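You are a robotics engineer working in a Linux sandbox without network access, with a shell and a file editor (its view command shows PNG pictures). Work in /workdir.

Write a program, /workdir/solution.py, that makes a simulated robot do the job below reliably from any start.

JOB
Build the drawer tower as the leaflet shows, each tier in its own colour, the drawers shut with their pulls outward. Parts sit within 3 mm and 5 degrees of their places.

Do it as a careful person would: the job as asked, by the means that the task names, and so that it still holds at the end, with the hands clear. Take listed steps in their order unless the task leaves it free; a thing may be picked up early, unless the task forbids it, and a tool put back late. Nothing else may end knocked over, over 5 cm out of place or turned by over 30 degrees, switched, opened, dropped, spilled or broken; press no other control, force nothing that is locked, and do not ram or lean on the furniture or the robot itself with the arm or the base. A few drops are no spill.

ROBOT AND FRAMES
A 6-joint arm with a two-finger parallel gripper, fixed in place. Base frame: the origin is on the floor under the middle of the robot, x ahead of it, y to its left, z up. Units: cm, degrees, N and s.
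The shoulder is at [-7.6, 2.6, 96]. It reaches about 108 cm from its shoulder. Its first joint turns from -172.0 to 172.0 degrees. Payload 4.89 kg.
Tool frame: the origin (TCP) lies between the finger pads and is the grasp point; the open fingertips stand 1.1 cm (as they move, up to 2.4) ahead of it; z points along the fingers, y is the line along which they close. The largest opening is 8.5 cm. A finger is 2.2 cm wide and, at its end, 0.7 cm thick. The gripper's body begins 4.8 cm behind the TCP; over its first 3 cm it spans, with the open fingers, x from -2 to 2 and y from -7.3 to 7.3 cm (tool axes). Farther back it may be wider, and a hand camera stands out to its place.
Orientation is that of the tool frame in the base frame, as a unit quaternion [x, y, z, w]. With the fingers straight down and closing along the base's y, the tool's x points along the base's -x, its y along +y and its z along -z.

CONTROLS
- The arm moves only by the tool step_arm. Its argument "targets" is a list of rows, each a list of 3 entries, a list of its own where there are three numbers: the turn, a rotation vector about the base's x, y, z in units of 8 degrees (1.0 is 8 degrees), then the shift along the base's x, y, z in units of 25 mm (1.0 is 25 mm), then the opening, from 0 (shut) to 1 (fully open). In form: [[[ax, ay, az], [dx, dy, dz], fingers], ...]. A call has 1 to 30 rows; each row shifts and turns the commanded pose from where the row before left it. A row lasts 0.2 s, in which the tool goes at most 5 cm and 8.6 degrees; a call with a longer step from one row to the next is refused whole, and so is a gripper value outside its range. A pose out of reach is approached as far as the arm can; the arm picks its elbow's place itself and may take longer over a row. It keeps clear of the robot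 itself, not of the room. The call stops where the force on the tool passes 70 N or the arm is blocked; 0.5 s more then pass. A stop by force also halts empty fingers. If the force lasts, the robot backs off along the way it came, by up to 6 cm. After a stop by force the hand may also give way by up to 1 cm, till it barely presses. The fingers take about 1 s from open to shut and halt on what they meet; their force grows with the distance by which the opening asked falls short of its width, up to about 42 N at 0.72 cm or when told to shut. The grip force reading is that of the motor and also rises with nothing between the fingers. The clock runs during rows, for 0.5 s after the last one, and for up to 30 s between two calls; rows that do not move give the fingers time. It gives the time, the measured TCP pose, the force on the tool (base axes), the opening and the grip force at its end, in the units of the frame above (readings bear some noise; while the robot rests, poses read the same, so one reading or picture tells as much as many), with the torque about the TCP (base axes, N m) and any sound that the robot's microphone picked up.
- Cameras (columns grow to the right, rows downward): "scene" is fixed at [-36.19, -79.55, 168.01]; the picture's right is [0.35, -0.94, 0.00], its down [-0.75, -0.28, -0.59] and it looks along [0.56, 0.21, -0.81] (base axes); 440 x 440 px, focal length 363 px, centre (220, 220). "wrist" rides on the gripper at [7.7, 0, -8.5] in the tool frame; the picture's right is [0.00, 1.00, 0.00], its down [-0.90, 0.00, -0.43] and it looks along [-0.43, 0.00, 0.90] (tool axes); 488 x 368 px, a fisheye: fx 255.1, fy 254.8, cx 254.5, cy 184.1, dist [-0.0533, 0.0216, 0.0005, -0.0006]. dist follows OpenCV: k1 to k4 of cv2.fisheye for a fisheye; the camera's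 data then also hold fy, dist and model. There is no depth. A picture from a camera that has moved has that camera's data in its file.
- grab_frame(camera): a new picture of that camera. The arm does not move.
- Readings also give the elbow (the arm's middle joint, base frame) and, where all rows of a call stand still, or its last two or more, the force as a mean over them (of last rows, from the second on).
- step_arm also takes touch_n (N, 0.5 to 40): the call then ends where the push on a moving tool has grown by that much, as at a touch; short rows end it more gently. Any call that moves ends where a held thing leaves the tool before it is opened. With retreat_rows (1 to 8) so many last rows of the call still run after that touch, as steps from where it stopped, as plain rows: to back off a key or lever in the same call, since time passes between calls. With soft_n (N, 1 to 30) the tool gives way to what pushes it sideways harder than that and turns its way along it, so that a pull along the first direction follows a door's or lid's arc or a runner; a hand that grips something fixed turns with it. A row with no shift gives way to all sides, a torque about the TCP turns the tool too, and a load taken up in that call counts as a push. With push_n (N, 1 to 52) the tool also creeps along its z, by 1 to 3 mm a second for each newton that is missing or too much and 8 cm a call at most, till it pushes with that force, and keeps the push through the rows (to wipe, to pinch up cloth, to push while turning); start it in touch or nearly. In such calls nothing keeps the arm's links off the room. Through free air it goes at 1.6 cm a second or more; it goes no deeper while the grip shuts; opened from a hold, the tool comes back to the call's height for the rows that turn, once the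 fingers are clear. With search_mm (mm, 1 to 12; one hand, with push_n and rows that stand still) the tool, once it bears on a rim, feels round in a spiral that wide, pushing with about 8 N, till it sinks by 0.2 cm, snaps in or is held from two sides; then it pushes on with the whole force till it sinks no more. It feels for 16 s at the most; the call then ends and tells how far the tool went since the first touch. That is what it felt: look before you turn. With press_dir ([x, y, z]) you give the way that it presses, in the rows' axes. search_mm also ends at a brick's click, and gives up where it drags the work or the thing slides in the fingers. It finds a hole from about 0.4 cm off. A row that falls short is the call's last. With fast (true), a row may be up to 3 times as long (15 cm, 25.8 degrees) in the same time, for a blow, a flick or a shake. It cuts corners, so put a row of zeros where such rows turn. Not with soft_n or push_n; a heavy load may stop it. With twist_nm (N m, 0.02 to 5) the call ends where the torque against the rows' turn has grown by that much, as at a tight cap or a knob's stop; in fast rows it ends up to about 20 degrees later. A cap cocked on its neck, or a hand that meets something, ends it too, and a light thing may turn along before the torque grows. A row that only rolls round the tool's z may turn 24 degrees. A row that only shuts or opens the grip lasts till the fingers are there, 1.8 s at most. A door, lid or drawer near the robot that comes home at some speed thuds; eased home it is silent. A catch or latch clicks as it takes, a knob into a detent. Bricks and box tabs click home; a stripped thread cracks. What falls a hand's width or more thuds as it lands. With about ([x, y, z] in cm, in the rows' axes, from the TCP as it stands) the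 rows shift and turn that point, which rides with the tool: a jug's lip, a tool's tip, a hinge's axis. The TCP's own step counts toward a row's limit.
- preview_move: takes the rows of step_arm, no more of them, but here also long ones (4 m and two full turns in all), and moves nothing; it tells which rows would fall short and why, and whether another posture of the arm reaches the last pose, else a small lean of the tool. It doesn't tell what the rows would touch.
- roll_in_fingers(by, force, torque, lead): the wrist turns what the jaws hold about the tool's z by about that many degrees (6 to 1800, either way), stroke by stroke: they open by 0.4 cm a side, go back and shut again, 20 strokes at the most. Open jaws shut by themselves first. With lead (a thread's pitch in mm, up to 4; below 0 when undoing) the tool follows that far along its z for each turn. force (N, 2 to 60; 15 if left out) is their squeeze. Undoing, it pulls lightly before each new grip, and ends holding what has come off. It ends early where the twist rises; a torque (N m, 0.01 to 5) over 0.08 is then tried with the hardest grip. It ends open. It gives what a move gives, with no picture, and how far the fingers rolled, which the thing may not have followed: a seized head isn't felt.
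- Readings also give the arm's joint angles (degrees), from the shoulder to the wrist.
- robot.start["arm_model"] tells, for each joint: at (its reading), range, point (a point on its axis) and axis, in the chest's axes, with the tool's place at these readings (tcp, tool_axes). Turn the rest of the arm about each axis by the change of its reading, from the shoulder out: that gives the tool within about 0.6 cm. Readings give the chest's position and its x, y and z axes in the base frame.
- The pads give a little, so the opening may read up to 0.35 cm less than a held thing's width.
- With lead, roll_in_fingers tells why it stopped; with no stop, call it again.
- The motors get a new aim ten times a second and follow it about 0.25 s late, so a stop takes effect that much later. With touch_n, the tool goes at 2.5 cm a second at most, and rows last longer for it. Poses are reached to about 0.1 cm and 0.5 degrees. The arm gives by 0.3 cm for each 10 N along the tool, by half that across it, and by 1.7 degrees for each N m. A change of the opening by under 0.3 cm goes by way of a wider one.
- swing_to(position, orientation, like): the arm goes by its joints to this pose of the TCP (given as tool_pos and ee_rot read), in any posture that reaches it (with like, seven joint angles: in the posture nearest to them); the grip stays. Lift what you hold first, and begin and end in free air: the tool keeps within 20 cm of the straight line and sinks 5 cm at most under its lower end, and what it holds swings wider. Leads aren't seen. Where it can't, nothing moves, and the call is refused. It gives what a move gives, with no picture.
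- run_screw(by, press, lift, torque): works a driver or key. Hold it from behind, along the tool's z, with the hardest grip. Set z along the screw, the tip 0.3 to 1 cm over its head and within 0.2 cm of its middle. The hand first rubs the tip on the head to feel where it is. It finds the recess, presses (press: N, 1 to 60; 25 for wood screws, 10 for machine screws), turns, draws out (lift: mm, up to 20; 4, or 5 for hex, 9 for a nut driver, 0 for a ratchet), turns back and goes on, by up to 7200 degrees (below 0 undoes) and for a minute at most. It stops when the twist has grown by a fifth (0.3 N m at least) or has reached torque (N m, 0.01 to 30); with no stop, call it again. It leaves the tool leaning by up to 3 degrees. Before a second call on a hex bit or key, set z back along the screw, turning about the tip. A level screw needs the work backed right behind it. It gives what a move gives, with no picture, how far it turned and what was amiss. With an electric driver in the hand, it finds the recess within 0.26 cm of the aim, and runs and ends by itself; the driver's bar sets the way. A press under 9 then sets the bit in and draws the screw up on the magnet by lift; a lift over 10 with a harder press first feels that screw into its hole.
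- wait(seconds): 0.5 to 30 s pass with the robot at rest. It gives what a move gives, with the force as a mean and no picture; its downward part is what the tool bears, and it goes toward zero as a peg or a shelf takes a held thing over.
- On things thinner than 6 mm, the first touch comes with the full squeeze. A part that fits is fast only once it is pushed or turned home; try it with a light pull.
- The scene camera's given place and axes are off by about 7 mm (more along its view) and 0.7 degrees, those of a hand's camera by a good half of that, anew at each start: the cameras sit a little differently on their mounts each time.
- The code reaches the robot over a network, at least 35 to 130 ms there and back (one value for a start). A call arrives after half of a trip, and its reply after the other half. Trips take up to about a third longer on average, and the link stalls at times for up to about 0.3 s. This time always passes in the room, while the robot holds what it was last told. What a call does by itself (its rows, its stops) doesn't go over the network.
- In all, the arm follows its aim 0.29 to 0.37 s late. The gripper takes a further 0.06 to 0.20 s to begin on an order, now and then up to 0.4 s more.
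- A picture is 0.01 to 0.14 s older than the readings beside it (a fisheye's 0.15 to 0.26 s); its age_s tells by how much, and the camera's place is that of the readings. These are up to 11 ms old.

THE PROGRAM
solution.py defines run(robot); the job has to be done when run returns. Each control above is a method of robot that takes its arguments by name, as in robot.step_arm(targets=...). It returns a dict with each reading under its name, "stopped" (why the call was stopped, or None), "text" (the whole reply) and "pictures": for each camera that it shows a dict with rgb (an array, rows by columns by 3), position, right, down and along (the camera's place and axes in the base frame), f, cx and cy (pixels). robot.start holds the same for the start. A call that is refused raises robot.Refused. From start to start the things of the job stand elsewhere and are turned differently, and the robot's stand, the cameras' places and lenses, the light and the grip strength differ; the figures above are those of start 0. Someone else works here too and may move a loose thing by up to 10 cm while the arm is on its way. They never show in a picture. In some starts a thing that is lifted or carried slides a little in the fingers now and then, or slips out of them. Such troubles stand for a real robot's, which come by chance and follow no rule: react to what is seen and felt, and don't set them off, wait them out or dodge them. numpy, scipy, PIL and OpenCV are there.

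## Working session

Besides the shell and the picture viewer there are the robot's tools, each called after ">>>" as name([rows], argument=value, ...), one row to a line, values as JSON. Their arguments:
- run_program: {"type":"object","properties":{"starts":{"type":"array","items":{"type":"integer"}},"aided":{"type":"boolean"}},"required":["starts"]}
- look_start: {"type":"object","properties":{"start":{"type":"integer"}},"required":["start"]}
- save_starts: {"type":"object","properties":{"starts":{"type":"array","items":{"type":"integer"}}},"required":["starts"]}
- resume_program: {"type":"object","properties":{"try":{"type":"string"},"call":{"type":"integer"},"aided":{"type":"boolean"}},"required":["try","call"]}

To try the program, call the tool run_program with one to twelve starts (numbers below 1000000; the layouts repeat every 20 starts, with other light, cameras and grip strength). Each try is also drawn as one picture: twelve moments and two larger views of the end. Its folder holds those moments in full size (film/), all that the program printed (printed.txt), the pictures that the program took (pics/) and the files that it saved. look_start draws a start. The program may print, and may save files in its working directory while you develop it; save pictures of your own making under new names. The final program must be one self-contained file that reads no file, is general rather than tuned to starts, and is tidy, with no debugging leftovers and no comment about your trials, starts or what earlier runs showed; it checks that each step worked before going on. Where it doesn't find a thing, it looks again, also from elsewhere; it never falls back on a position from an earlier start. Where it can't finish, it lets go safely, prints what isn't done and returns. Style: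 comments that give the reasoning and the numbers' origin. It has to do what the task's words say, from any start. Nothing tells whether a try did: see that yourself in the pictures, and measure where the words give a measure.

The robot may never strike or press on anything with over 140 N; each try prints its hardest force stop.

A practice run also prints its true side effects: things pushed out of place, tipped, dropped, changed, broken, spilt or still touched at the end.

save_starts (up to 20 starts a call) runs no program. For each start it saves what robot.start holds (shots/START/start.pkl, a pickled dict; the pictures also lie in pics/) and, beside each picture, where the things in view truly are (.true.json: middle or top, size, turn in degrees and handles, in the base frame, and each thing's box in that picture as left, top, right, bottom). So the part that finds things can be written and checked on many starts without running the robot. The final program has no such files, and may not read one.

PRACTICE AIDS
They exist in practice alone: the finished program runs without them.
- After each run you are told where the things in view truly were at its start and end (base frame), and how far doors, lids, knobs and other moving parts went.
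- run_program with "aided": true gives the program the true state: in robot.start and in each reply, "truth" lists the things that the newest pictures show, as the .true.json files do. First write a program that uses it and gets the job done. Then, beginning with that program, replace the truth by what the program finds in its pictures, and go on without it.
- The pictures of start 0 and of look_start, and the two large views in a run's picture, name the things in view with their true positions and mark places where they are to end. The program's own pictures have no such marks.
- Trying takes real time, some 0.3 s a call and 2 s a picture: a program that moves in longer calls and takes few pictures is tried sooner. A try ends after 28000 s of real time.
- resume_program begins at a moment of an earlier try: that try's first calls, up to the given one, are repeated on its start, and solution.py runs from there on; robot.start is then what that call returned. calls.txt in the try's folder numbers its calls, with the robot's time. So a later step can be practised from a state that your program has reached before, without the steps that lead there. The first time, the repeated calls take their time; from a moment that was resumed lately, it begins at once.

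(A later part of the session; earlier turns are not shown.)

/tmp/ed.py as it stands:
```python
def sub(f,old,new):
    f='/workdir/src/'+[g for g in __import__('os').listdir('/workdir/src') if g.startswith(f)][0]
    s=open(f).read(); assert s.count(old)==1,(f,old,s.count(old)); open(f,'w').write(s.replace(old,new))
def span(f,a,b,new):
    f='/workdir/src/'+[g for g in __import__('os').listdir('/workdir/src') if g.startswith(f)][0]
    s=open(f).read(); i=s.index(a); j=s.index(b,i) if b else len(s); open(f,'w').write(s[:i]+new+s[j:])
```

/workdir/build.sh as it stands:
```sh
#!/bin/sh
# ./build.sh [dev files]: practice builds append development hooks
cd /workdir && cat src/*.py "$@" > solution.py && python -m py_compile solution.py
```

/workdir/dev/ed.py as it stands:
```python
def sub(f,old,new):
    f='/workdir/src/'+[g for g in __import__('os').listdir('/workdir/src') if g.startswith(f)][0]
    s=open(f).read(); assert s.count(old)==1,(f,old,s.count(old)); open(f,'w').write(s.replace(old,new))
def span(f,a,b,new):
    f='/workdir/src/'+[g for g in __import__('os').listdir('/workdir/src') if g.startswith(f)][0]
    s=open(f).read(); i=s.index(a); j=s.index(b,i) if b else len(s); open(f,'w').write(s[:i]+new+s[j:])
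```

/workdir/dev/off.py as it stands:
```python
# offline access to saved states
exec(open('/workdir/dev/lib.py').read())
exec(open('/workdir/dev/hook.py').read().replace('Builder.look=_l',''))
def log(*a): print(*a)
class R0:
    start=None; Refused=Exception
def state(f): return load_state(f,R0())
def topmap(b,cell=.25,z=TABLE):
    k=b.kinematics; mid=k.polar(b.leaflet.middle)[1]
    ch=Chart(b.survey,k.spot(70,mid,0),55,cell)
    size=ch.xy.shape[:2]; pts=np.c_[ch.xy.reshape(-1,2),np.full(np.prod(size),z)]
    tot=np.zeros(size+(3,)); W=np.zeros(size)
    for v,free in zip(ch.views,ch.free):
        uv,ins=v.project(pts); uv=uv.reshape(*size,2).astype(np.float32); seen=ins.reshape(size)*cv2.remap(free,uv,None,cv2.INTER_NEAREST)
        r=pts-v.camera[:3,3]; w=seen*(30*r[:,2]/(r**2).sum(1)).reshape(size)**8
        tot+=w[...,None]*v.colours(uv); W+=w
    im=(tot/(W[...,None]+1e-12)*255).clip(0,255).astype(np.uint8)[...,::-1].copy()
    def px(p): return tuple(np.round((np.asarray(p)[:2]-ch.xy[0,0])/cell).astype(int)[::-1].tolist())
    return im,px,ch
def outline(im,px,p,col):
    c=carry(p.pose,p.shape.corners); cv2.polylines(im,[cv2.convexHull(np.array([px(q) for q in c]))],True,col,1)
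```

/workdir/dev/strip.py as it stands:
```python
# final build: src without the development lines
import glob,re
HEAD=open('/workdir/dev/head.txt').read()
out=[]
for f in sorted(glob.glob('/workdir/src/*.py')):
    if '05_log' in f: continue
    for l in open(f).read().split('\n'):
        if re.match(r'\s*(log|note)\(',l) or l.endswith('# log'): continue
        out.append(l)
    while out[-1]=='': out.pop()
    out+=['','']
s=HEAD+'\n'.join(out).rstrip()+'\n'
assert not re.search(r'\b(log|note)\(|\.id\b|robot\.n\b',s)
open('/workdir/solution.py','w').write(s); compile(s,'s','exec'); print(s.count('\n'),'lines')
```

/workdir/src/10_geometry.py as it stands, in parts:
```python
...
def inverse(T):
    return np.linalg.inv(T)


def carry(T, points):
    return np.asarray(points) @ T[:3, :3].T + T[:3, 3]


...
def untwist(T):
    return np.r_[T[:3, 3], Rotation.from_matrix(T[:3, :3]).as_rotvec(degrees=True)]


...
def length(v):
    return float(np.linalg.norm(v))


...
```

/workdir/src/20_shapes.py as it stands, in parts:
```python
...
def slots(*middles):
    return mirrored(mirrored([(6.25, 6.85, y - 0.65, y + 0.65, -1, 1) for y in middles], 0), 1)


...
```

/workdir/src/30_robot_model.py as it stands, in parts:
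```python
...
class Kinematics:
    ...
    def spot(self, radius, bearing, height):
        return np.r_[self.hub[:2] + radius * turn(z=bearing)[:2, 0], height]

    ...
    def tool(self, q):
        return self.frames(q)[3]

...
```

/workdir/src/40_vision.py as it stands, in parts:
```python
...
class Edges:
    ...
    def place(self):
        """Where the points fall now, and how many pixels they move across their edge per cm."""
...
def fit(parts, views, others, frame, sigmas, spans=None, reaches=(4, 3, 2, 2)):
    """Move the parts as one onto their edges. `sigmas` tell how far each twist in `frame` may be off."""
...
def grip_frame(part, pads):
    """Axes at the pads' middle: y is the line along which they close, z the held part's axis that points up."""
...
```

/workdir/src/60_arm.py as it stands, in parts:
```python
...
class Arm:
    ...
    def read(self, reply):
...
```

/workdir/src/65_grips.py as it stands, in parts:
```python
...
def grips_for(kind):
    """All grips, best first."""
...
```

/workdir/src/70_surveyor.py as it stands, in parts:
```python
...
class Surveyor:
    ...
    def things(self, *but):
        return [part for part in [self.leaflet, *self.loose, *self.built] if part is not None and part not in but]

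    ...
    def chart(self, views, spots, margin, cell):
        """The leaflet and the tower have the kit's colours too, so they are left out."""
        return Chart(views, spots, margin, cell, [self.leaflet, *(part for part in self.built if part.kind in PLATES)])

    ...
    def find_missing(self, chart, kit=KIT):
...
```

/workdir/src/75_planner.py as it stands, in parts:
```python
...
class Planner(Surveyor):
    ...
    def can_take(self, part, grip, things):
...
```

```bash
cd /workdir && cat > dev/divs.py <<'E'
exec(open('/workdir/dev/off.py').read())
def log(*a): pass
for d in ['065_start1184','060_start1148','060_start1151','055_start1131','064_start1170','064_start1171','064_start1166','064_start1167','064_start1173','065_start1190','065_start1183']:
    b=state('runs/%s/s00.st'%d)
    old=[p for p in b.loose if p.kind=='divider']
    b.loose=[p for p in b.loose if p.kind!='divider']
    t=time.time()
    b.find_missing(b.chart(b.survey,old[0].middle,25,0.35))
    new=[p for p in b.loose if p.kind=='divider']
    print(d,len(b.survey),round(time.time()-t),[untwist(inverse(min(old,key=lambda q:length(q.middle-p.middle)).pose)@p.pose)[:2] for p in new],'pair dy old',round(carry(inverse(old[0].pose),old[1].middle)[1],2),'new',round(carry(inverse(new[0].pose),new[1].middle)[1],2) if len(new)>1 else None)
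E
python dev/divs.py
```

```text
065_start1184 13 1 [array([-0.  ,  0.24]), array([0.  , 0.27])] pair dy old 0.0 new -0.15
060_start1148 13 1 [array([ 0.23, -0.14]), array([ 0.22, -0.01])] pair dy old -0.16 new -0.03
060_start1151 13 1 [array([ 0.  , -0.27]), array([ 0.  , -0.21])] pair dy old 0.09 new 0.15
055_start1131 13 1 [array([ 0.01, -0.24]), array([ 0.  , -0.29])] pair dy old 0.03 new -0.08
064_start1170 13 1 [array([ 0.  , -0.25]), array([ 0.  , -0.29])] pair dy old -0.01 new -0.05
064_start1171 13 1 [array([ 0.  , -0.24]), array([-0.  , -0.07])] pair dy old -0.06 new 0.11
064_start1166 13 1 [array([-0.  ,  0.01]), array([-0.  , -0.05])] pair dy old 0.03 new -0.04
064_start1167 13 1 [array([ 0., -0.]), array([0.  , 0.05])] pair dy old -0.0 new 0.05
064_start1173 13 1 [array([-0.01,  0.01]), array([-0., -0.])] pair dy old 0.02 new -0.0
065_start1190 13 1 [array([-0. ,  0.1]), array([0.  , 0.05])] pair dy old 0.02 new -0.02
065_start1183 13 1 [array([ 0.02, -0.02]), array([ 0.  , -0.05])] pair dy old -0.01 new 0.01
```

```bash
cd /workdir && cat > dev/unused.py <<'E'
import ast,re,collections
s=open('/workdir/solution.py').read(); T=ast.parse(s)
loads=collections.Counter(); stores={}
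for n in ast.walk(T):
    if isinstance(n,ast.Attribute):
        if isinstance(n.ctx,ast.Load): loads[n.attr]+=1
        else: stores[n.attr]=n.lineno
    if isinstance(n,ast.Name) and isinstance(n.ctx,ast.Load): loads[n.id]+=1
    if isinstance(n,(ast.FunctionDef,ast.ClassDef)): stores[n.name]=n.lineno
    if isinstance(n,ast.alias): stores[(n.asname or n.name)]=0
for n in T.body:
    if isinstance(n,ast.Assign):
        for t in ast.walk(n):
            if isinstance(t,ast.Name) and isinstance(t.ctx,ast.Store): stores[t.id]=t.lineno
print('unused',[(k,v) for k,v in stores.items() if not loads[k] and not k.startswith('_')])
for f in ast.walk(T):
    if isinstance(f,ast.FunctionDef):
        st={n.id for n in ast.walk(f) if isinstance(n,ast.Name) and isinstance(n.ctx,ast.Store)}|{a.arg for a in f.args.args}
        ld={n.id for n in ast.walk(f) if isinstance(n,ast.Name) and isinstance(n.ctx,ast.Load)}
        if st-ld-{'_','self'}: print(f.name,f.lineno,st-ld-{'_','self'})
import builtins
defined=set(dir(builtins))|set(stores)|{n.id for n in ast.walk(T) if isinstance(n,ast.Name) and isinstance(n.ctx,ast.Store)}|{n.arg for n in ast.walk(T) if isinstance(n,ast.arg)}|{n.name for n in ast.walk(T) if isinstance(n,ast.ExceptHandler)}
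print('undefined',{n.id for n in ast.walk(T) if isinstance(n,ast.Name)}-defined)
print('long',[(i+1,len(l)) for i,l in enumerate(s.split('\n')) if len(l)>128])
E
python dev/strip.py && python dev/unused.py
```

```text
2534 lines
unused []
undefined set()
long [(960, 131), (1022, 130), (1188, 133), (1549, 133), (1707, 134), (1762, 132), (1822, 129), (1841, 130), (1862, 129), (1897, 131), (1903, 129), (2282, 133), (2317, 132), (2328, 143)]
```

```bash
cd /workdir && grep -n "\.force\|\.reply\|\.stopped" solution.py; for n in 960 1022 1188 1549 1707 1762 1822 1841 1862 1897 1903 2282 2317 2328; do sed -n ${n}p solution.py; done; grep -n -i "run \|runs\|trial\b\|start\b\|starts\|practice" solution.py | grep "#\|\"\"\"" | head -20; cat src/60_arm.py | sed -n 1,60p
```

```text
1243:        self.reply, self.gap = reply, reply["finger_gap"]
1244:        self.stopped = reply["stopped"] or ("is out of reach" if "out of reach" in reply["text"] else None)
1248:        self.force = np.array(reply.get("mean force") or reply["force"])
1249:        if self.stopped:
1251:        if self.holding and (self.gap < self.holding / 2 or "left the tool" in (self.stopped or "")):
1264:            if self.stopped and "as much as was asked" not in self.stopped:
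1265:                raise Trouble(f"the arm {self.stopped}")
1266:            if self.stopped:
        (box_distance(carry(inverse(q.pose) @ p.pose, p.shape.balls[:, :3]), q.shape.outline) - p.shape.balls[:, 3]).min() < -slack
    """Poses at which the chart looks like such a part in this attitude, best first. The usual level serves for table and tray."""
                if q is not None and self.lowest(top, gap, load) >= self.CRUISE and self.room(top, gap, things, load, q, 1.0) >= 1.0:
        return self.chart(views, [self.kinematics.spot(r, self.ahead + b, 0) for r in (35, 110) for b in range(-55, 50, 5)], 2, cell)
            fit([part], [view], others, grip_frame(part, pads), (0.15, 0.1, 0.05, 0.3, 0.15, 0.5), (0.3, 0.15, 0, 0, 0, 0), (3, 2, 2))
        """The hand's way off a part, per cm of height: straight up, but along the fingers from one that may be open to the side."""
        vacated = [old for old in [*self.vacated, part] if any(length(old.middle - first.middle) < 1 for first in self.surveyed)]
        left = margin > (1.6 if part.at(attitude).on_end else 0.4)      # on its end, a side topples if it so much as grazes a rim
                  and (in_rack(old) or part.kind not in RACKED) and not any(clash(old, thing, 0) for thing in self.things(part))]
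            return depth(tips).all() and any(all(self.can_take(side.at(one), pinch, others) for one in poses) for pinch in pinches)
            if in_open(way[-1], 0.7 * (len(way) > 1)) and (presses or len(way) == 1):     # it may not follow the fingers exactly
        """Before a plate is fetched for this place: a side that was tipped by over 10 degrees stays so, and would miss its slots."""
            fit([trial], views, self.things(part), trial.pose, (0.3, 0.3, 1e-3, 1e-3, 1e-3, 1), (0.35, 0.35, 0, 0, 0, 0), (3, 2, 2))
            grip = next((grip for grip in grips_for("top") if abs(grip.tool[1, 1]) > 0.9 and self.can_take(top, grip, self.things(top))), None)
142:# many sides. Each part's x runs across the tower, y to its back and z up.
635:        # Points share their errors in runs along an edge, so they count a fifth each.
1316:        """From wherever the arm starts, bring it into the posture of Kinematics, high over the table's near edge."""
2086:            # The joints lag unevenly as they start, so it may have strayed. It now barely presses and can be slid over.
# ---------------------------------------------------------------------------
# Moving the arm.
# ---------------------------------------------------------------------------

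class Arm:
    """Keeps the commanded pose (the rows are relative to it) and the last readings."""

    def __init__(self, robot):
        self.robot, self.kinematics, self.mount = robot, Kinematics(robot.start), np.eye(4)
        self.opening, self.offset = min(WIDEST, robot.start["finger_gap"]), np.zeros(3)
        self.holding = 0.0      # the width of what the fingers hold
        self.read(robot.start)
        self.aim = self.pose

    def read(self, reply):
        self.reply, self.gap = reply, reply["finger_gap"]
        self.stopped = reply["stopped"] or ("is out of reach" if "out of reach" in reply["text"] else None)
        self.pose = shift(*(reply["tool_pos"] + self.offset))
        self.pose[:3, :3] = Rotation.from_quat(reply["ee_rot"]).as_matrix()
        self.joints = np.delete(reply["joint angles"], 2)
        self.force = np.array(reply.get("mean force") or reply["force"])
        if self.stopped:
            self.aim = self.pose
        log("  SOUND", reply["sound"]) if reply.get("sound") else None
        if self.holding and (self.gap < self.holding / 2 or "left the tool" in (self.stopped or "")):
            self.holding = 0.0
            log("  LOST", self.pose[:3, 3], self.gap, self.stopped)
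            raise Trouble("a part slipped out of the fingers")

    def follow(self, poses, rest=0, **options):
        """One row to each pose, then `rest` rows standing still. False if the touch asked for ended them."""
        poses = [*poses, *[poses[-1] if poses else self.aim] * rest]
        for first in range(0, len(poses), 30):
            rows = []
            for pose in poses[first:first + 30]:
                step, self.aim = between(self.aim, pose), pose
                rows.append([list(step[3:] / 8), list(step[:3] / 2.5), self.opening / WIDEST])
            self.read(self.robot.step_arm(targets=rows, **options))
            if self.stopped and "as much as was asked" not in self.stopped:
                raise Trouble(f"the arm {self.stopped}")
            if self.stopped:
                return False
        return True

    def line(self, goal, stride=3.0, rest=0, **options):
        """Straight to the goal, `stride` cm a row at most."""
        step = between(self.aim, goal)
        count = max(1, int(np.ceil(max(length(step[:3]) / stride, length(step[3:]) / 7))))
        return self.follow([blend(self.aim, goal, (i + 1) / count) for i in range(count)], rest, **options)

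    def along(self, legs, rest=0):
        """Follow legs of closely spaced poses, speeding up and slowing down gently on each."""
        rows = [self.aim]
        for leg in legs:
            path = [rows[-1], *leg]
            steps = np.array([between(a, b) for a, b in zip(path, path[1:])])
            cost = np.maximum(np.linalg.norm(steps[:, :3], axis=1) / 4.2, np.linalg.norm(steps[:, 3:], axis=1) / 7.5)
            marks = np.r_[0, np.cumsum(cost + 1e-9)]
            pace = np.r_[0.3, 0.7, np.ones(max(0, int(np.ceil(marks[-1] - 2)))), 0.7, 0.3]
            index = np.interp(np.cumsum(pace) / pace.sum() * marks[-1], marks, range(len(path)))
```

```bash
cd /workdir && python - <<'E'
exec(open('dev/ed.py').read())
sub('60','''        self.reply, self.gap = reply, reply["finger_gap"]
''','''        self.reply = reply  # log
        self.gap = reply["finger_gap"]
''')
sub('60','''or reply["force"])
''','''or reply["force"])  # log
''')
sub('80','''            grip = next((grip for grip in grips_for("top") if abs(grip.tool[1, 1]) > 0.9 and self.can_take(top, grip, self.things(top))), None)
''','''            grip = next((grip for grip in grips_for("top")
                         if abs(grip.tool[1, 1]) > 0.9 and self.can_take(top, grip, self.things(top))), None)
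''')
sub('80','''            fit([trial], views, self.things(part), trial.pose, (0.3, 0.3, 1e-3, 1e-3, 1e-3, 1), (0.35, 0.35, 0, 0, 0, 0), (3, 2, 2))
''','''            fit([trial], views, self.things(part), trial.pose,
                (0.3, 0.3, 1e-3, 1e-3, 1e-3, 1), (0.35, 0.35, 0, 0, 0, 0), (3, 2, 2))
''')
sub('80','''        """Before a plate is fetched for this place: a side that was tipped by over 10 degrees stays so, and would miss its slots."""''',
'''        """A side that was tipped by over 10 degrees stays so, and would miss the slots of the plate for this place."""''')
sub('70','''            fit([part], [view], others, grip_frame(part, pads), (0.15, 0.1, 0.05, 0.3, 0.15, 0.5), (0.3, 0.15, 0, 0, 0, 0), (3, 2, 2))
''','''            fit([part], [view], others, grip_frame(part, pads),
                (0.15, 0.1, 0.05, 0.3, 0.15, 0.5), (0.3, 0.15, 0, 0, 0, 0), (3, 2, 2))
''')
sub('70','''        return self.chart(views, [self.kinematics.spot(r, self.ahead + b, 0) for r in (35, 110) for b in range(-55, 50, 5)], 2, cell)
''','''        rim = [self.kinematics.spot(r, self.ahead + b, 0) for r in (35, 110) for b in range(-55, 50, 5)]
        return self.chart(views, rim, 2, cell)
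''')
sub('50','''    """Poses at which the chart looks like such a part in this attitude, best first. The usual level serves for table and tray."""''',
'''    """Poses at which the chart looks like such a part in this attitude, best first.
    The usual level serves for table and tray."""''')
sub('75','''        """The hand's way off a part, per cm of height: straight up, but along the fingers from one that may be open to the side."""''',
'''        """The hand's way off a part, per cm of height:
        straight up, but along the fingers from one that may be open to the side."""''')
E
python dev/strip.py && python dev/unused.py && ./build.sh && (timeout 500 python dev/sim.py 3 | tail -3); python dev/strip.py; rm -rf old/src_066; cp -r src old/src_066
```

```text
2539 lines
unused []
undefined set()
long [(960, 131), (1189, 133), (1825, 129), (1844, 130), (1865, 129), (1900, 131), (1906, 129)]
3 ok (array([72.,  0.]), 30) robot s 752 cpu 44 [(0.0,), 5.2, 9.0, 0.0, 0.0, 5.0, 0.0, 0.0, 2.0, 0.0, 0.0, 0.0, 0.0, 1.5, 1.5, 0.5, 0.5, 3.0, 'true 2.0'] []
2539 lines
```

>>> run_program(starts=[2000,2001,2002,2003,2004,2005,2006,2007,2008,2009,2010,2011])

```text
start 2000: the program ran to its end; ended at 1040 s after 619 calls; force stops 0; side effects: none; picture: runs/066_start2000/film.png
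truly, at the start (base frame, cm): tower base middle [34.6, -65.7, 77.8], turned -137.0 degrees; side panel middle [18.9, -98.1, 78.6], turned 135.0 degrees; side panel middle [16.3, -95.5, 78.6], turned 135.0 degrees; wide drawer middle [51.7, -53.7, 77.6], turned -50.0 degrees; divider middle [3.7, -82.9, 77.3], turned 135.0 degrees; divider middle [1.6, -80.8, 77.3], turned 135.0 degrees; deck middle [50.6, -32.1, 78.2], turned -50.0 degrees; side panel middle [13.8, -93.0, 78.6], turned 135.0 degrees; side panel middle [11.2, -90.4, 78.6], turned 135.0 degrees; small drawer middle [31.0, -100.3, 77.1], turned -110.0 degrees; small drawer middle [25.8, -86.0, 77.6], turned 142.0 degrees; deck middle [61.8, -45.2, 78.2], turned -50.0 degrees; side panel middle [8.7, -87.9, 78.6], turned 135.0 degrees; side panel middle [6.2, -85.3, 78.6], turned 135.0 degrees; small drawer middle [25.3, -54.0, 77.1], turned -97.0 degrees; small drawer middle [10.7, -70.1, 77.6], turned 162.0 degrees
truly, at the end (base frame, cm): tower base middle [37.0, -63.4, 77.8], turned -154.0 degrees; side panel middle [31.1, -66.3, 78.3], turned 27.0 degrees; side panel middle [42.8, -60.4, 78.3], turned -153.0 degrees; wide drawer middle [36.7, -62.6, 78.1], turned -153.0 degrees; deck middle [37.0, -63.4, 83.3], turned -154.0 degrees; side panel middle [31.1, -66.3, 83.7], turned -153.0 degrees; side panel middle [42.9, -60.5, 83.7], turned -154.0 degrees; small drawer middle [33.8, -64.1, 83.5], turned -154.0 degrees; small drawer middle [39.3, -61.3, 83.5], turned -154.0 degrees; deck middle [37.0, -63.4, 88.7], turned -154.0 degrees; side panel middle [31.1, -66.3, 89.1], turned -153.0 degrees; side panel middle [42.9, -60.4, 89.1], turned -154.0 degrees; small drawer middle [39.5,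 -61.1, 88.9], turned -154.0 degrees; small drawer middle [33.8, -64.0, 88.9], turned -154.0 degrees; tower lid middle [37.0, -63.3, 92.6], turned -154.0 degrees; pen cup middle [35.0, -66.7, 95.3], turned 117.0 degrees
The tower is built and its drawers are shut.

start 2001: the program ran to its end; ended at 1171 s after 730 calls; force stops 0; side effects: none; picture: runs/066_start2001/film.png
truly, at the start (base frame, cm): tower base middle [40.0, -70.0, 77.8], turned -88.0 degrees; side panel middle [20.0, -96.5, 78.6], turned 138.0 degrees; side panel middle [17.3, -94.1, 78.6], turned 138.0 degrees; wide drawer middle [55.2, -49.5, 77.6], turned 37.0 degrees; divider middle [4.2, -82.1, 77.3], turned 138.0 degrees; divider middle [1.9, -80.1, 77.3], turned 138.0 degrees; deck middle [54.9, -29.6, 78.2], turned -48.0 degrees; side panel middle [14.7, -91.6, 78.6], turned 138.0 degrees; side panel middle [12.0, -89.2, 78.6], turned 138.0 degrees; small drawer middle [22.4, -81.6, 77.6], turned -149.0 degrees; small drawer middle [23.6, -58.8, 77.1], turned 51.0 degrees; deck middle [66.3, -42.5, 78.2], turned -48.0 degrees; side panel middle [9.3, -86.8, 78.6], turned 138.0 degrees; side panel middle [6.7, -84.4, 78.6], turned 138.0 degrees; small drawer middle [32.3, -49.9, 77.1], turned 119.0 degrees; small drawer middle [8.0, -68.5, 77.6], turned 138.0 degrees
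truly, at the end (base frame, cm): tower base middle [40.4, -66.7, 77.8], turned -153.0 degrees; side panel middle [34.5, -69.7, 78.3], turned -153.0 degrees; side panel middle [46.2, -63.7, 78.3], turned -153.0 degrees; wide drawer middle [40.1, -66.0, 78.1], turned -153.0 degrees; deck middle [40.4, -66.7, 83.3], turned -153.0 degrees; side panel middle [34.5, -69.8, 83.7], turned -152.0 degrees; side panel middle [46.2, -63.7, 83.7], turned -153.0 degrees; small drawer middle [42.7, -64.6, 83.5], turned -153.0 degrees; small drawer middle [37.1, -67.5, 83.5], turned -152.0 degrees; deck middle [40.3, -66.8, 88.7], turned -153.0 degrees; side panel middle [34.4, -69.7, 89.1], turned -153.0 degrees; side panel middle [46.1, -63.7, 89.1], turned -152.0 degrees; small drawer middle [42.6, -64.6, 88.9], turned -153.0 degrees; small drawer middle [37.2, -67.5, 88.9], turned -153.0 degrees; tower lid middle [40.3, -66.7, 92.6], turned -153.0 degrees; pen cup middle [38.3, -70.0, 95.3], turned -63.0 degrees
Trouble: the pink base does not stand as it was last seen.
Trouble: a part slipped out of the fingers.
The tower is built and its drawers are shut.

start 2002: the program ran to its end; ended at 1199 s after 767 calls; force stops 0; side effects: none; picture: runs/066_start2002/film.png
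truly, at the start (base frame, cm): tower base middle [56.4, -68.7, 77.8], turned 1.0 degrees; side panel middle [36.5, -94.5, 78.6], turned 135.0 degrees; side panel middle [34.0, -92.0, 78.6], turned 135.0 degrees; wide drawer middle [67.7, -53.0, 77.6], turned -47.0 degrees; divider middle [21.4, -79.4, 77.3], turned 135.0 degrees; divider middle [19.3, -77.3, 77.3], turned 135.0 degrees; deck middle [65.7, -31.4, 78.2], turned -47.0 degrees; side panel middle [31.4, -89.5, 78.6], turned 135.0 degrees; side panel middle [28.9, -86.9, 78.6], turned 135.0 degrees; small drawer middle [44.1, -84.3, 77.6], turned 135.0 degrees; small drawer middle [38.1, -78.2, 77.6], turned 135.0 degrees; deck middle [77.4, -44.1, 78.2], turned -47.0 degrees; side panel middle [26.4, -84.4, 78.6], turned 135.0 degrees; side panel middle [23.8, -81.8, 78.6], turned 135.0 degrees; small drawer middle [27.4, -68.4, 77.6], turned -67.0 degrees; small drawer middle [42.5, -55.3, 77.1], turned -7.0 degrees
truly, at the end (base frame, cm): tower base middle [53.8, -63.8, 77.8], turned -143.0 degrees; side panel middle [48.5, -67.7, 78.3], turned -143.0 degrees; side panel middle [59.0, -59.9, 78.3], turned -143.0 degrees; wide drawer middle [53.3, -63.2, 78.1], turned -143.0 degrees; deck middle [53.8, -63.8, 83.3], turned -143.0 degrees; side panel middle [48.6, -67.8, 83.7], turned -143.0 degrees; side panel middle [59.1, -59.9, 83.7], turned -143.0 degrees; small drawer middle [50.8, -65.1, 83.5], turned -143.0 degrees; small drawer middle [55.9, -61.3, 83.5], turned -143.0 degrees; deck middle [53.8, -63.8, 88.7], turned -143.0 degrees; side panel middle [48.5, -67.7, 89.1], turned -143.0 degrees; side panel middle [59.0, -59.8, 89.1], turned -144.0 degrees; small drawer middle [55.8,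 -61.3, 88.9], turned -143.0 degrees; small drawer middle [50.9, -65.0, 88.9], turned -143.0 degrees; tower lid middle [53.8, -63.7, 92.6], turned -144.0 degrees; pen cup middle [52.6, -67.3, 95.3], turned -54.0 degrees
The tower is built and its drawers are shut.

start 2003: the program ran to its end; ended at 1059 s after 646 calls; force stops 0; side effects: none; picture: runs/066_start2003/film.png
truly, at the start (base frame, cm): tower base middle [54.1, -67.6, 77.8], turned 111.0 degrees; side panel middle [35.1, -96.1, 78.6], turned 129.0 degrees; side panel middle [32.8, -93.3, 78.6], turned 129.0 degrees; wide drawer middle [67.2, -51.2, 77.6], turned -46.0 degrees; divider middle [21.6, -79.5, 77.3], turned 129.0 degrees; divider middle [19.7, -77.1, 77.3], turned 129.0 degrees; deck middle [64.6, -29.7, 78.2], turned -46.0 degrees; side panel middle [30.6, -90.5, 78.6], turned 129.0 degrees; side panel middle [28.3, -87.7, 78.6], turned 129.0 degrees; small drawer middle [36.4, -51.8, 77.1], turned -76.0 degrees; small drawer middle [41.2, -81.4, 77.6], turned -136.0 degrees; deck middle [76.6, -42.1, 78.2], turned -46.0 degrees; side panel middle [26.0, -84.9, 78.6], turned 129.0 degrees; side panel middle [23.7, -82.1, 78.6], turned 129.0 degrees; small drawer middle [32.9, -73.3, 77.6], turned 129.0 degrees; small drawer middle [27.4, -66.6, 77.6], turned 129.0 degrees
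truly, at the end (base frame, cm): tower base middle [49.1, -55.9, 77.8], turned -127.0 degrees; side panel middle [45.2, -61.1, 78.3], turned -126.0 degrees; side panel middle [53.0, -50.6, 78.3], turned -127.0 degrees; wide drawer middle [48.5, -55.5, 78.1], turned -127.0 degrees; deck middle [49.2, -55.9, 83.3], turned -127.0 degrees; side panel middle [45.2, -61.2, 83.7], turned -126.0 degrees; side panel middle [53.0, -50.6, 83.7], turned -127.0 degrees; small drawer middle [50.4, -53.0, 83.5], turned -126.0 degrees; small drawer middle [46.7, -58.0, 83.5], turned -127.0 degrees; deck middle [49.1, -55.9, 88.7], turned -127.0 degrees; side panel middle [45.2, -61.1, 89.1], turned -127.0 degrees; side panel middle [53.0, -50.6, 89.1], turned -127.0 degrees; small drawer middle [46.6, -57.9, 88.9], turned -127.0 degrees; small drawer middle [50.3, -52.9, 88.9], turned -127.0 degrees; tower lid middle [49.1, -55.9, 92.6], turned -127.0 degrees; pen cup middle [48.8, -59.7, 95.3], turned 53.0 degrees
The tower is built and its drawers are shut.

start 2004: the program ran to its end; ended at 1185 s after 725 calls; force stops 0; side effects: none; picture: runs/066_start2004/film.png
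truly, at the start (base frame, cm): tower base middle [44.1, -29.0, 77.8], turned 174.0 degrees; side panel middle [71.6, -60.9, 78.6], turned -178.0 degrees; side panel middle [68.0, -61.0, 78.6], turned -178.0 degrees; wide drawer middle [65.4, -3.7, 77.6], turned -3.0 degrees; divider middle [50.2, -61.6, 77.3], turned -178.0 degrees; divider middle [47.2, -61.7, 77.3], turned -178.0 degrees; deck middle [49.0, 10.4, 78.2], turned -3.0 degrees; side panel middle [64.4, -61.2, 78.6], turned -178.0 degrees; side panel middle [60.8, -61.3, 78.6], turned -178.0 degrees; small drawer middle [57.7, -17.6, 77.1], turned -89.0 degrees; small drawer middle [71.6, -25.8, 77.1], turned 2.0 degrees; deck middle [66.2, 9.4, 78.2], turned -3.0 degrees; side panel middle [57.2, -61.4, 78.6], turned -178.0 degrees; side panel middle [53.6, -61.5, 78.6], turned -178.0 degrees; small drawer middle [52.1, -48.9, 77.6], turned -178.0 degrees; small drawer middle [43.5, -49.2, 77.6], turned -178.0 degrees
truly, at the end (base frame, cm): tower base middle [55.7, -30.8, 77.8], turned -122.0 degrees; side panel middle [52.3, -36.4, 78.3], turned -122.0 degrees; side panel middle [59.2, -25.2, 78.3], turned -122.0 degrees; wide drawer middle [55.1, -30.2, 78.1], turned -122.0 degrees; deck middle [55.8, -30.8, 83.3], turned -122.0 degrees; side panel middle [52.3, -36.3, 83.7], turned -122.0 degrees; side panel middle [59.2, -25.2, 83.7], turned -122.0 degrees; small drawer middle [53.6, -33.0, 83.5], turned -122.0 degrees; small drawer middle [56.9, -27.7, 83.5], turned -122.0 degrees; deck middle [55.7, -30.7, 88.7], turned -122.0 degrees; side panel middle [52.2, -36.3, 89.1], turned -122.0 degrees; side panel middle [59.1, -25.2, 89.1], turned -122.0 degrees; small drawer middle [53.4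, -33.0, 88.9], turned -122.0 degrees; small drawer middle [56.7, -27.8, 88.9], turned -122.0 degrees; tower lid middle [55.6, -30.8, 92.6], turned -122.0 degrees; pen cup middle [55.8, -34.7, 95.3], turned 148.0 degrees
Trouble: the hand camera's pictures do not agree with each other.
The tower is built and its drawers are shut.

start 2005: the program ran to its end; ended at 1242 s after 715 calls; force stops 0; side effects: none; picture: runs/066_start2005/film.png
truly, at the start (base frame, cm): tower base middle [35.3, -54.1, 77.8], turned -31.0 degrees; side panel middle [22.7, -91.8, 78.6], turned 128.0 degrees; side panel middle [20.4, -89.0, 78.6], turned 128.0 degrees; wide drawer middle [61.2, -47.2, 77.6], turned -45.0 degrees; divider middle [9.4, -75.0, 77.3], turned 128.0 degrees; divider middle [7.5, -72.7, 77.3], turned 128.0 degrees; deck middle [58.4, -25.8, 78.2], turned -45.0 degrees; side panel middle [18.2, -86.1, 78.6], turned 128.0 degrees; side panel middle [16.0, -83.3, 78.6], turned 128.0 degrees; small drawer middle [33.6, -80.4, 77.6], turned 41.0 degrees; small drawer middle [53.6, -63.5, 77.1], turned 43.0 degrees; deck middle [70.5, -38.0, 78.2], turned -45.0 degrees; side panel middle [13.7, -80.5, 78.6], turned 128.0 degrees; side panel middle [11.5, -77.7, 78.6], turned 128.0 degrees; small drawer middle [20.7, -69.0, 77.6], turned 128.0 degrees; small drawer middle [15.4, -62.2, 77.6], turned 128.0 degrees
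truly, at the end (base frame, cm): tower base middle [35.3, -55.9, 77.8], turned -152.0 degrees; side panel middle [29.5, -59.0, 78.3], turned -152.0 degrees; side panel middle [41.1, -52.9, 78.3], turned -152.0 degrees; wide drawer middle [34.9, -55.2, 78.1], turned -152.0 degrees; deck middle [35.4, -55.9, 83.3], turned -152.0 degrees; side panel middle [29.6, -59.0, 83.7], turned -152.0 degrees; side panel middle [41.1, -52.8, 83.7], turned -152.0 degrees; small drawer middle [32.3, -56.7, 83.5], turned -152.0 degrees; small drawer middle [37.8, -53.7, 83.5], turned -151.0 degrees; deck middle [35.4, -55.8, 88.7], turned -152.0 degrees; side panel middle [29.6, -58.9, 89.1], turned -152.0 degrees; side panel middle [41.1, -52.8, 89.1], turned -152.0 degrees; small drawer middle [32.2, -56.6, 88.9], turned -152.0 degrees; small drawer middle [37.8, -53.6, 88.9], turned -152.0 degrees; tower lid middle [35.3, -55.8, 92.6], turned -152.0 degrees; pen cup middle [33.5, -59.2, 95.3], turned -62.0 degrees
Trouble: the white small drawer does not stand as it was last seen.
The tower is built and its drawers are shut.

start 2006: the program ran to its end; ended at 1109 s after 654 calls; force stops 0; side effects: none; picture: runs/066_start2006/film.png
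truly, at the start (base frame, cm): tower base middle [36.5, -56.7, 77.8], turned -63.0 degrees; side panel middle [22.4, -87.5, 78.6], turned 135.0 degrees; side panel middle [19.9, -84.9, 78.6], turned 135.0 degrees; wide drawer middle [52.8, -45.7, 77.6], turned -47.0 degrees; divider middle [7.3, -72.3, 77.3], turned 135.0 degrees; divider middle [5.2, -70.2, 77.3], turned 135.0 degrees; deck middle [50.7, -24.2, 78.2], turned -47.0 degrees; side panel middle [17.3, -82.4, 78.6], turned 135.0 degrees; side panel middle [14.8, -79.8, 78.6], turned 135.0 degrees; small drawer middle [30.0, -77.2, 77.6], turned 135.0 degrees; small drawer middle [23.9, -71.1, 77.6], turned 135.0 degrees; deck middle [62.4, -36.8, 78.2], turned -47.0 degrees; side panel middle [12.2, -77.3, 78.6], turned 135.0 degrees; side panel middle [9.7, -74.7, 78.6], turned 135.0 degrees; small drawer middle [12.2, -61.5, 77.6], turned -111.0 degrees; small drawer middle [24.1, -46.1, 77.1], turned -158.0 degrees
truly, at the end (base frame, cm): tower base middle [39.4, -57.1, 77.8], turned -149.0 degrees; side panel middle [33.8, -60.5, 78.3], turned -149.0 degrees; side panel middle [45.0, -53.8, 78.3], turned -149.0 degrees; wide drawer middle [39.1, -56.4, 78.1], turned -149.0 degrees; deck middle [39.5, -57.2, 83.3], turned -149.0 degrees; side panel middle [33.8, -60.5, 83.7], turned -149.0 degrees; side panel middle [45.0, -53.8, 83.7], turned -149.0 degrees; small drawer middle [41.7, -54.9, 83.5], turned -149.0 degrees; small drawer middle [36.4, -58.1, 83.5], turned -148.0 degrees; deck middle [39.4, -57.1, 88.7], turned -149.0 degrees; side panel middle [33.7, -60.5, 89.1], turned -149.0 degrees; side panel middle [44.9, -53.8, 89.1], turned -149.0 degrees; small drawer middle [36.3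, -58.1, 88.9], turned -149.0 degrees; small drawer middle [41.6, -54.9, 88.9], turned -149.0 degrees; tower lid middle [39.3, -57.1, 92.6], turned -149.0 degrees; pen cup middle [37.5, -60.6, 95.3], turned -149.0 degrees
The tower is built and its drawers are shut.

start 2007: the program ran to its end; ended at 1052 s after 645 calls; force stops 0; side effects: none; picture: runs/066_start2007/film.png
truly, at the start (base frame, cm): tower base middle [43.3, -51.1, 77.8], turned 132.0 degrees; side panel middle [26.0, -89.2, 78.6], turned 136.0 degrees; side panel middle [23.4, -86.7, 78.6], turned 136.0 degrees; wide drawer middle [64.1, -43.8, 77.6], turned -37.0 degrees; divider middle [10.5, -74.4, 77.3], turned 136.0 degrees; divider middle [8.3, -72.3, 77.3], turned 136.0 degrees; deck middle [58.2, -23.0, 78.2], turned -37.0 degrees; side panel middle [20.8, -84.2, 78.6], turned 136.0 degrees; side panel middle [18.2, -81.7, 78.6], turned 136.0 degrees; small drawer middle [50.4, -67.6, 77.1], turned 91.0 degrees; small drawer middle [31.7, -77.1, 77.6], turned 131.0 degrees; deck middle [72.0, -33.2, 78.2], turned -37.0 degrees; side panel middle [15.6, -79.3, 78.6], turned 136.0 degrees; side panel middle [12.9, -76.8, 78.6], turned 136.0 degrees; small drawer middle [20.9, -66.9, 77.6], turned 136.0 degrees; small drawer middle [14.7, -60.9, 77.6], turned 136.0 degrees
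truly, at the end (base frame, cm): tower base middle [45.5, -51.0, 77.8], turned -142.0 degrees; side panel middle [40.3, -55.1, 78.3], turned -142.0 degrees; side panel middle [50.6, -47.1, 78.3], turned -142.0 degrees; wide drawer middle [44.9, -50.4, 78.1], turned -142.0 degrees; deck middle [45.5, -51.1, 83.3], turned -142.0 degrees; side panel middle [40.2, -55.2, 83.7], turned -142.0 degrees; side panel middle [50.6, -47.2, 83.7], turned -142.0 degrees; small drawer middle [47.4, -48.7, 83.5], turned -142.0 degrees; small drawer middle [42.5, -52.5, 83.5], turned -142.0 degrees; deck middle [45.4, -51.1, 88.7], turned -142.0 degrees; side panel middle [40.2, -55.1, 89.1], turned -142.0 degrees; side panel middle [50.6, -47.1, 89.1], turned -143.0 degrees; small drawer middle [42.4, -52.5, 88.9], turned -142.0 degrees; small drawer middle [47.4, -48.6, 88.9], turned -142.0 degrees; tower lid middle [45.4, -51.0, 92.6], turned -142.0 degrees; pen cup middle [44.1, -54.6, 95.3], turned -52.0 degrees
The tower is built and its drawers are shut.

start 2008: the program ran to its end; ended at 1227 s after 778 calls; force stops 0; side effects: none; picture: runs/066_start2008/film.png
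truly, at the start (base frame, cm): tower base middle [35.8, -55.9, 77.8], turned 152.0 degrees; side panel middle [20.6, -86.6, 78.6], turned 135.0 degrees; side panel middle [18.1, -84.1, 78.6], turned 135.0 degrees; wide drawer middle [54.6, -45.0, 77.6], turned -51.0 degrees; divider middle [5.4, -71.6, 77.3], turned 135.0 degrees; divider middle [3.3, -69.4, 77.3], turned 135.0 degrees; deck middle [54.1, -23.3, 78.2], turned -51.0 degrees; side panel middle [15.5, -81.5, 78.6], turned 135.0 degrees; side panel middle [12.9, -79.0, 78.6], turned 135.0 degrees; small drawer middle [23.3, -68.5, 77.6], turned 140.0 degrees; small drawer middle [36.6, -87.0, 77.1], turned 134.0 degrees; deck middle [64.8, -36.8, 78.2], turned -51.0 degrees; side panel middle [10.4, -76.5, 78.6], turned 135.0 degrees; side panel middle [7.8, -73.9, 78.6], turned 135.0 degrees; small drawer middle [15.9, -64.2, 77.6], turned 135.0 degrees; small drawer middle [9.8, -58.1, 77.6], turned 135.0 degrees
truly, at the end (base frame, cm): tower base middle [42.7, -56.8, 77.8], turned -147.0 degrees; side panel middle [37.2, -60.5, 78.3], turned -147.0 degrees; side panel middle [48.2, -53.3, 78.3], turned -146.0 degrees; wide drawer middle [42.2, -56.3, 78.1], turned -147.0 degrees; deck middle [42.7, -56.9, 83.3], turned -147.0 degrees; side panel middle [37.3, -60.6, 83.7], turned -147.0 degrees; side panel middle [48.2, -53.4, 83.7], turned -147.0 degrees; small drawer middle [39.7, -58.0, 83.5], turned -147.0 degrees; small drawer middle [44.9, -54.6, 83.5], turned -147.0 degrees; deck middle [42.7, -56.9, 88.7], turned -146.0 degrees; side panel middle [48.2, -53.2, 89.1], turned -146.0 degrees; small drawer middle [39.7, -58.1, 88.9], turned -146.0 degrees; small drawer middle [45.0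, -54.5, 88.9], turned -146.0 degrees; tower lid middle [42.7, -56.9, 92.6], turned -146.0 degrees; pen cup middle [41.3, -60.5, 95.3], turned 123.0 degrees; deck tray middle [54.2, -34.2, 75.6], turned -51.0 degrees
Trouble: a part slipped out of the fingers.
The tower is built and its drawers are shut.

start 2009: the program ran to its end; ended at 1134 s after 685 calls; force stops 0; side effects: none; picture: runs/066_start2009/film.png
truly, at the start (base frame, cm): tower base middle [42.5, -61.9, 77.8], turned -90.0 degrees; side panel middle [26.0, -91.0, 78.6], turned 135.0 degrees; side panel middle [23.4, -88.5, 78.6], turned 135.0 degrees; wide drawer middle [30.5, -50.3, 77.1], turned -134.0 degrees; divider middle [10.8, -75.9, 77.3], turned 135.0 degrees; divider middle [8.7, -73.8, 77.3], turned 135.0 degrees; deck middle [53.9, -27.1, 78.2], turned -47.0 degrees; side panel middle [20.9, -85.9, 78.6], turned 135.0 degrees; side panel middle [18.3, -83.4, 78.6], turned 135.0 degrees; small drawer middle [44.4, -95.7, 77.1], turned 27.0 degrees; small drawer middle [27.5, -74.6, 77.6], turned 135.0 degrees; deck middle [57.0, -45.9, 78.2], turned -132.0 degrees; side panel middle [15.8, -80.8, 78.6], turned 135.0 degrees; side panel middle [13.2, -78.3, 78.6], turned 135.0 degrees; small drawer middle [21.4, -68.6, 77.6], turned 135.0 degrees; small drawer middle [15.3, -62.5, 77.6], turned 135.0 degrees
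truly, at the end (base frame, cm): tower base middle [42.4, -58.7, 77.8], turned -148.0 degrees; side panel middle [36.8, -62.2, 78.3], turned -147.0 degrees; side panel middle [47.9, -55.2, 78.3], turned -147.0 degrees; wide drawer middle [41.8, -58.0, 78.1], turned -147.0 degrees; deck middle [42.4, -58.8, 83.3], turned -148.0 degrees; side panel middle [36.9, -62.3, 83.7], turned -148.0 degrees; side panel middle [48.0, -55.3, 83.7], turned -148.0 degrees; small drawer middle [39.3, -59.8, 83.5], turned -148.0 degrees; small drawer middle [44.6, -56.5, 83.5], turned -148.0 degrees; deck middle [42.4, -58.7, 88.7], turned -148.0 degrees; side panel middle [36.9, -62.2, 89.1], turned -148.0 degrees; side panel middle [48.0, -55.2, 89.1], turned -148.0 degrees; small drawer middle [39.5, -59.7, 88.9], turned -148.0 degrees; small drawer middle [44.7, -56.4, 88.9], turned -148.0 degrees; tower lid middle [42.4, -58.7, 92.6], turned -148.0 degrees; pen cup middle [40.7, -62.1, 95.3], turned 122.0 degrees
The tower is built and its drawers are shut.

start 2010: the program ran to its end; ended at 1015 s after 653 calls; force stops 0; side effects: none; picture: runs/066_start2010/film.png
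truly, at the start (base frame, cm): tower base middle [64.8, -13.8, 77.8], turned 135.0 degrees; side panel middle [71.2, -50.9, 78.6], turned 173.0 degrees; side panel middle [67.6, -50.5, 78.6], turned 173.0 degrees; wide drawer middle [66.4, 9.6, 77.6], turned 3.0 degrees; divider middle [50.0, -48.4, 77.3], turned 173.0 degrees; divider middle [47.0, -48.0, 77.3], turned 173.0 degrees; deck middle [48.5, 21.7, 78.2], turned 3.0 degrees; side panel middle [64.1, -50.1, 78.6], turned 173.0 degrees; side panel middle [60.5, -49.6, 78.6], turned 173.0 degrees; small drawer middle [70.8, -38.1, 77.6], turned 173.0 degrees; small drawer middle [62.3, -37.1, 77.6], turned 173.0 degrees; deck middle [65.7, 22.7, 78.2], turned 3.0 degrees; side panel middle [56.9, -49.2, 78.6], turned 173.0 degrees; side panel middle [53.3, -48.8, 78.6], turned 173.0 degrees; small drawer middle [46.4, -16.6, 77.1], turned -41.0 degrees; small drawer middle [45.2, -35.0, 77.6], turned 173.0 degrees
truly, at the end (base frame, cm): tower base middle [66.3, -12.4, 77.8], turned -101.0 degrees; side panel middle [65.0, -18.9, 78.3], turned -101.0 degrees; side panel middle [67.6, -6.1, 78.3], turned -101.0 degrees; wide drawer middle [65.5, -12.3, 78.1], turned -102.0 degrees; deck middle [66.3, -12.5, 83.3], turned -101.0 degrees; side panel middle [65.0, -19.0, 83.7], turned -101.0 degrees; side panel middle [67.6, -6.1, 83.7], turned -101.0 degrees; small drawer middle [65.0, -15.5, 83.5], turned -101.0 degrees; small drawer middle [66.2, -9.4, 83.5], turned -101.0 degrees; deck middle [66.3, -12.6, 88.7], turned -101.0 degrees; side panel middle [64.9, -19.0, 89.1], turned -101.0 degrees; side panel middle [67.5, -6.1, 89.1], turned -101.0 degrees; small drawer middle [66.1, -9.4, 88.9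], turned -101.0 degrees; small drawer middle [64.9, -15.5, 88.9], turned -101.0 degrees; tower lid middle [66.2, -12.5, 92.6], turned -101.0 degrees; pen cup middle [67.6, -16.0, 95.3], turned -11.0 degrees
Trouble: the blue deck does not stand as it was last seen.
The tower is built and its drawers are shut.

start 2011: the program ran to its end; ended at 1127 s after 668 calls; force stops 0; side effects: none; picture: runs/066_start2011/film.png
truly, at the start (base frame, cm): tower base middle [39.5, -54.1, 77.8], turned -118.0 degrees; side panel middle [21.6, -87.7, 78.6], turned 136.0 degrees; side panel middle [18.9, -85.2, 78.6], turned 136.0 degrees; wide drawer middle [29.8, -37.9, 77.1], turned -141.0 degrees; divider middle [6.0, -73.0, 77.3], turned 136.0 degrees; divider middle [3.9, -70.9, 77.3], turned 136.0 degrees; deck middle [54.9, -21.5, 78.2], turned -44.0 degrees; side panel middle [16.3, -82.8, 78.6], turned 136.0 degrees; side panel middle [13.7, -80.3, 78.6], turned 136.0 degrees; small drawer middle [28.9, -77.3, 77.6], turned 136.0 degrees; small drawer middle [22.7, -71.3, 77.6], turned 136.0 degrees; deck middle [67.4, -33.4, 78.2], turned -44.0 degrees; side panel middle [11.1, -77.8, 78.6], turned 136.0 degrees; side panel middle [8.5, -75.3, 78.6], turned 136.0 degrees; small drawer middle [21.7, -49.6, 77.1], turned 55.0 degrees; small drawer middle [10.2, -59.5, 77.6], turned 136.0 degrees
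truly, at the end (base frame, cm): tower base middle [41.1, -52.3, 77.8], turned -146.0 degrees; side panel middle [35.7, -56.0, 78.3], turned -146.0 degrees; side panel middle [46.5, -48.7, 78.3], turned -146.0 degrees; wide drawer middle [40.7, -51.7, 78.1], turned -146.0 degrees; deck middle [41.1, -52.4, 83.3], turned -146.0 degrees; side panel middle [35.7, -56.1, 83.7], turned -146.0 degrees; side panel middle [46.6, -48.7, 83.7], turned -146.0 degrees; small drawer middle [38.1, -53.6, 83.5], turned -146.0 degrees; small drawer middle [43.4, -50.0, 83.5], turned -146.0 degrees; deck middle [41.1, -52.4, 88.7], turned -145.0 degrees; side panel middle [35.7, -56.1, 89.1], turned -145.0 degrees; side panel middle [46.5, -48.6, 89.1], turned -145.0 degrees; small drawer middle [38.1, -53.6, 88.9], turned -145.0 degrees; small drawer middle [43.2, -50.0, 88.9], turned -145.0 degrees; tower lid middle [41.1, -52.3, 92.6], turned -145.0 degrees; pen cup middle [39.5, -56.0, 95.3], turned -55.0 degrees
The tower is built and its drawers are shut.
```

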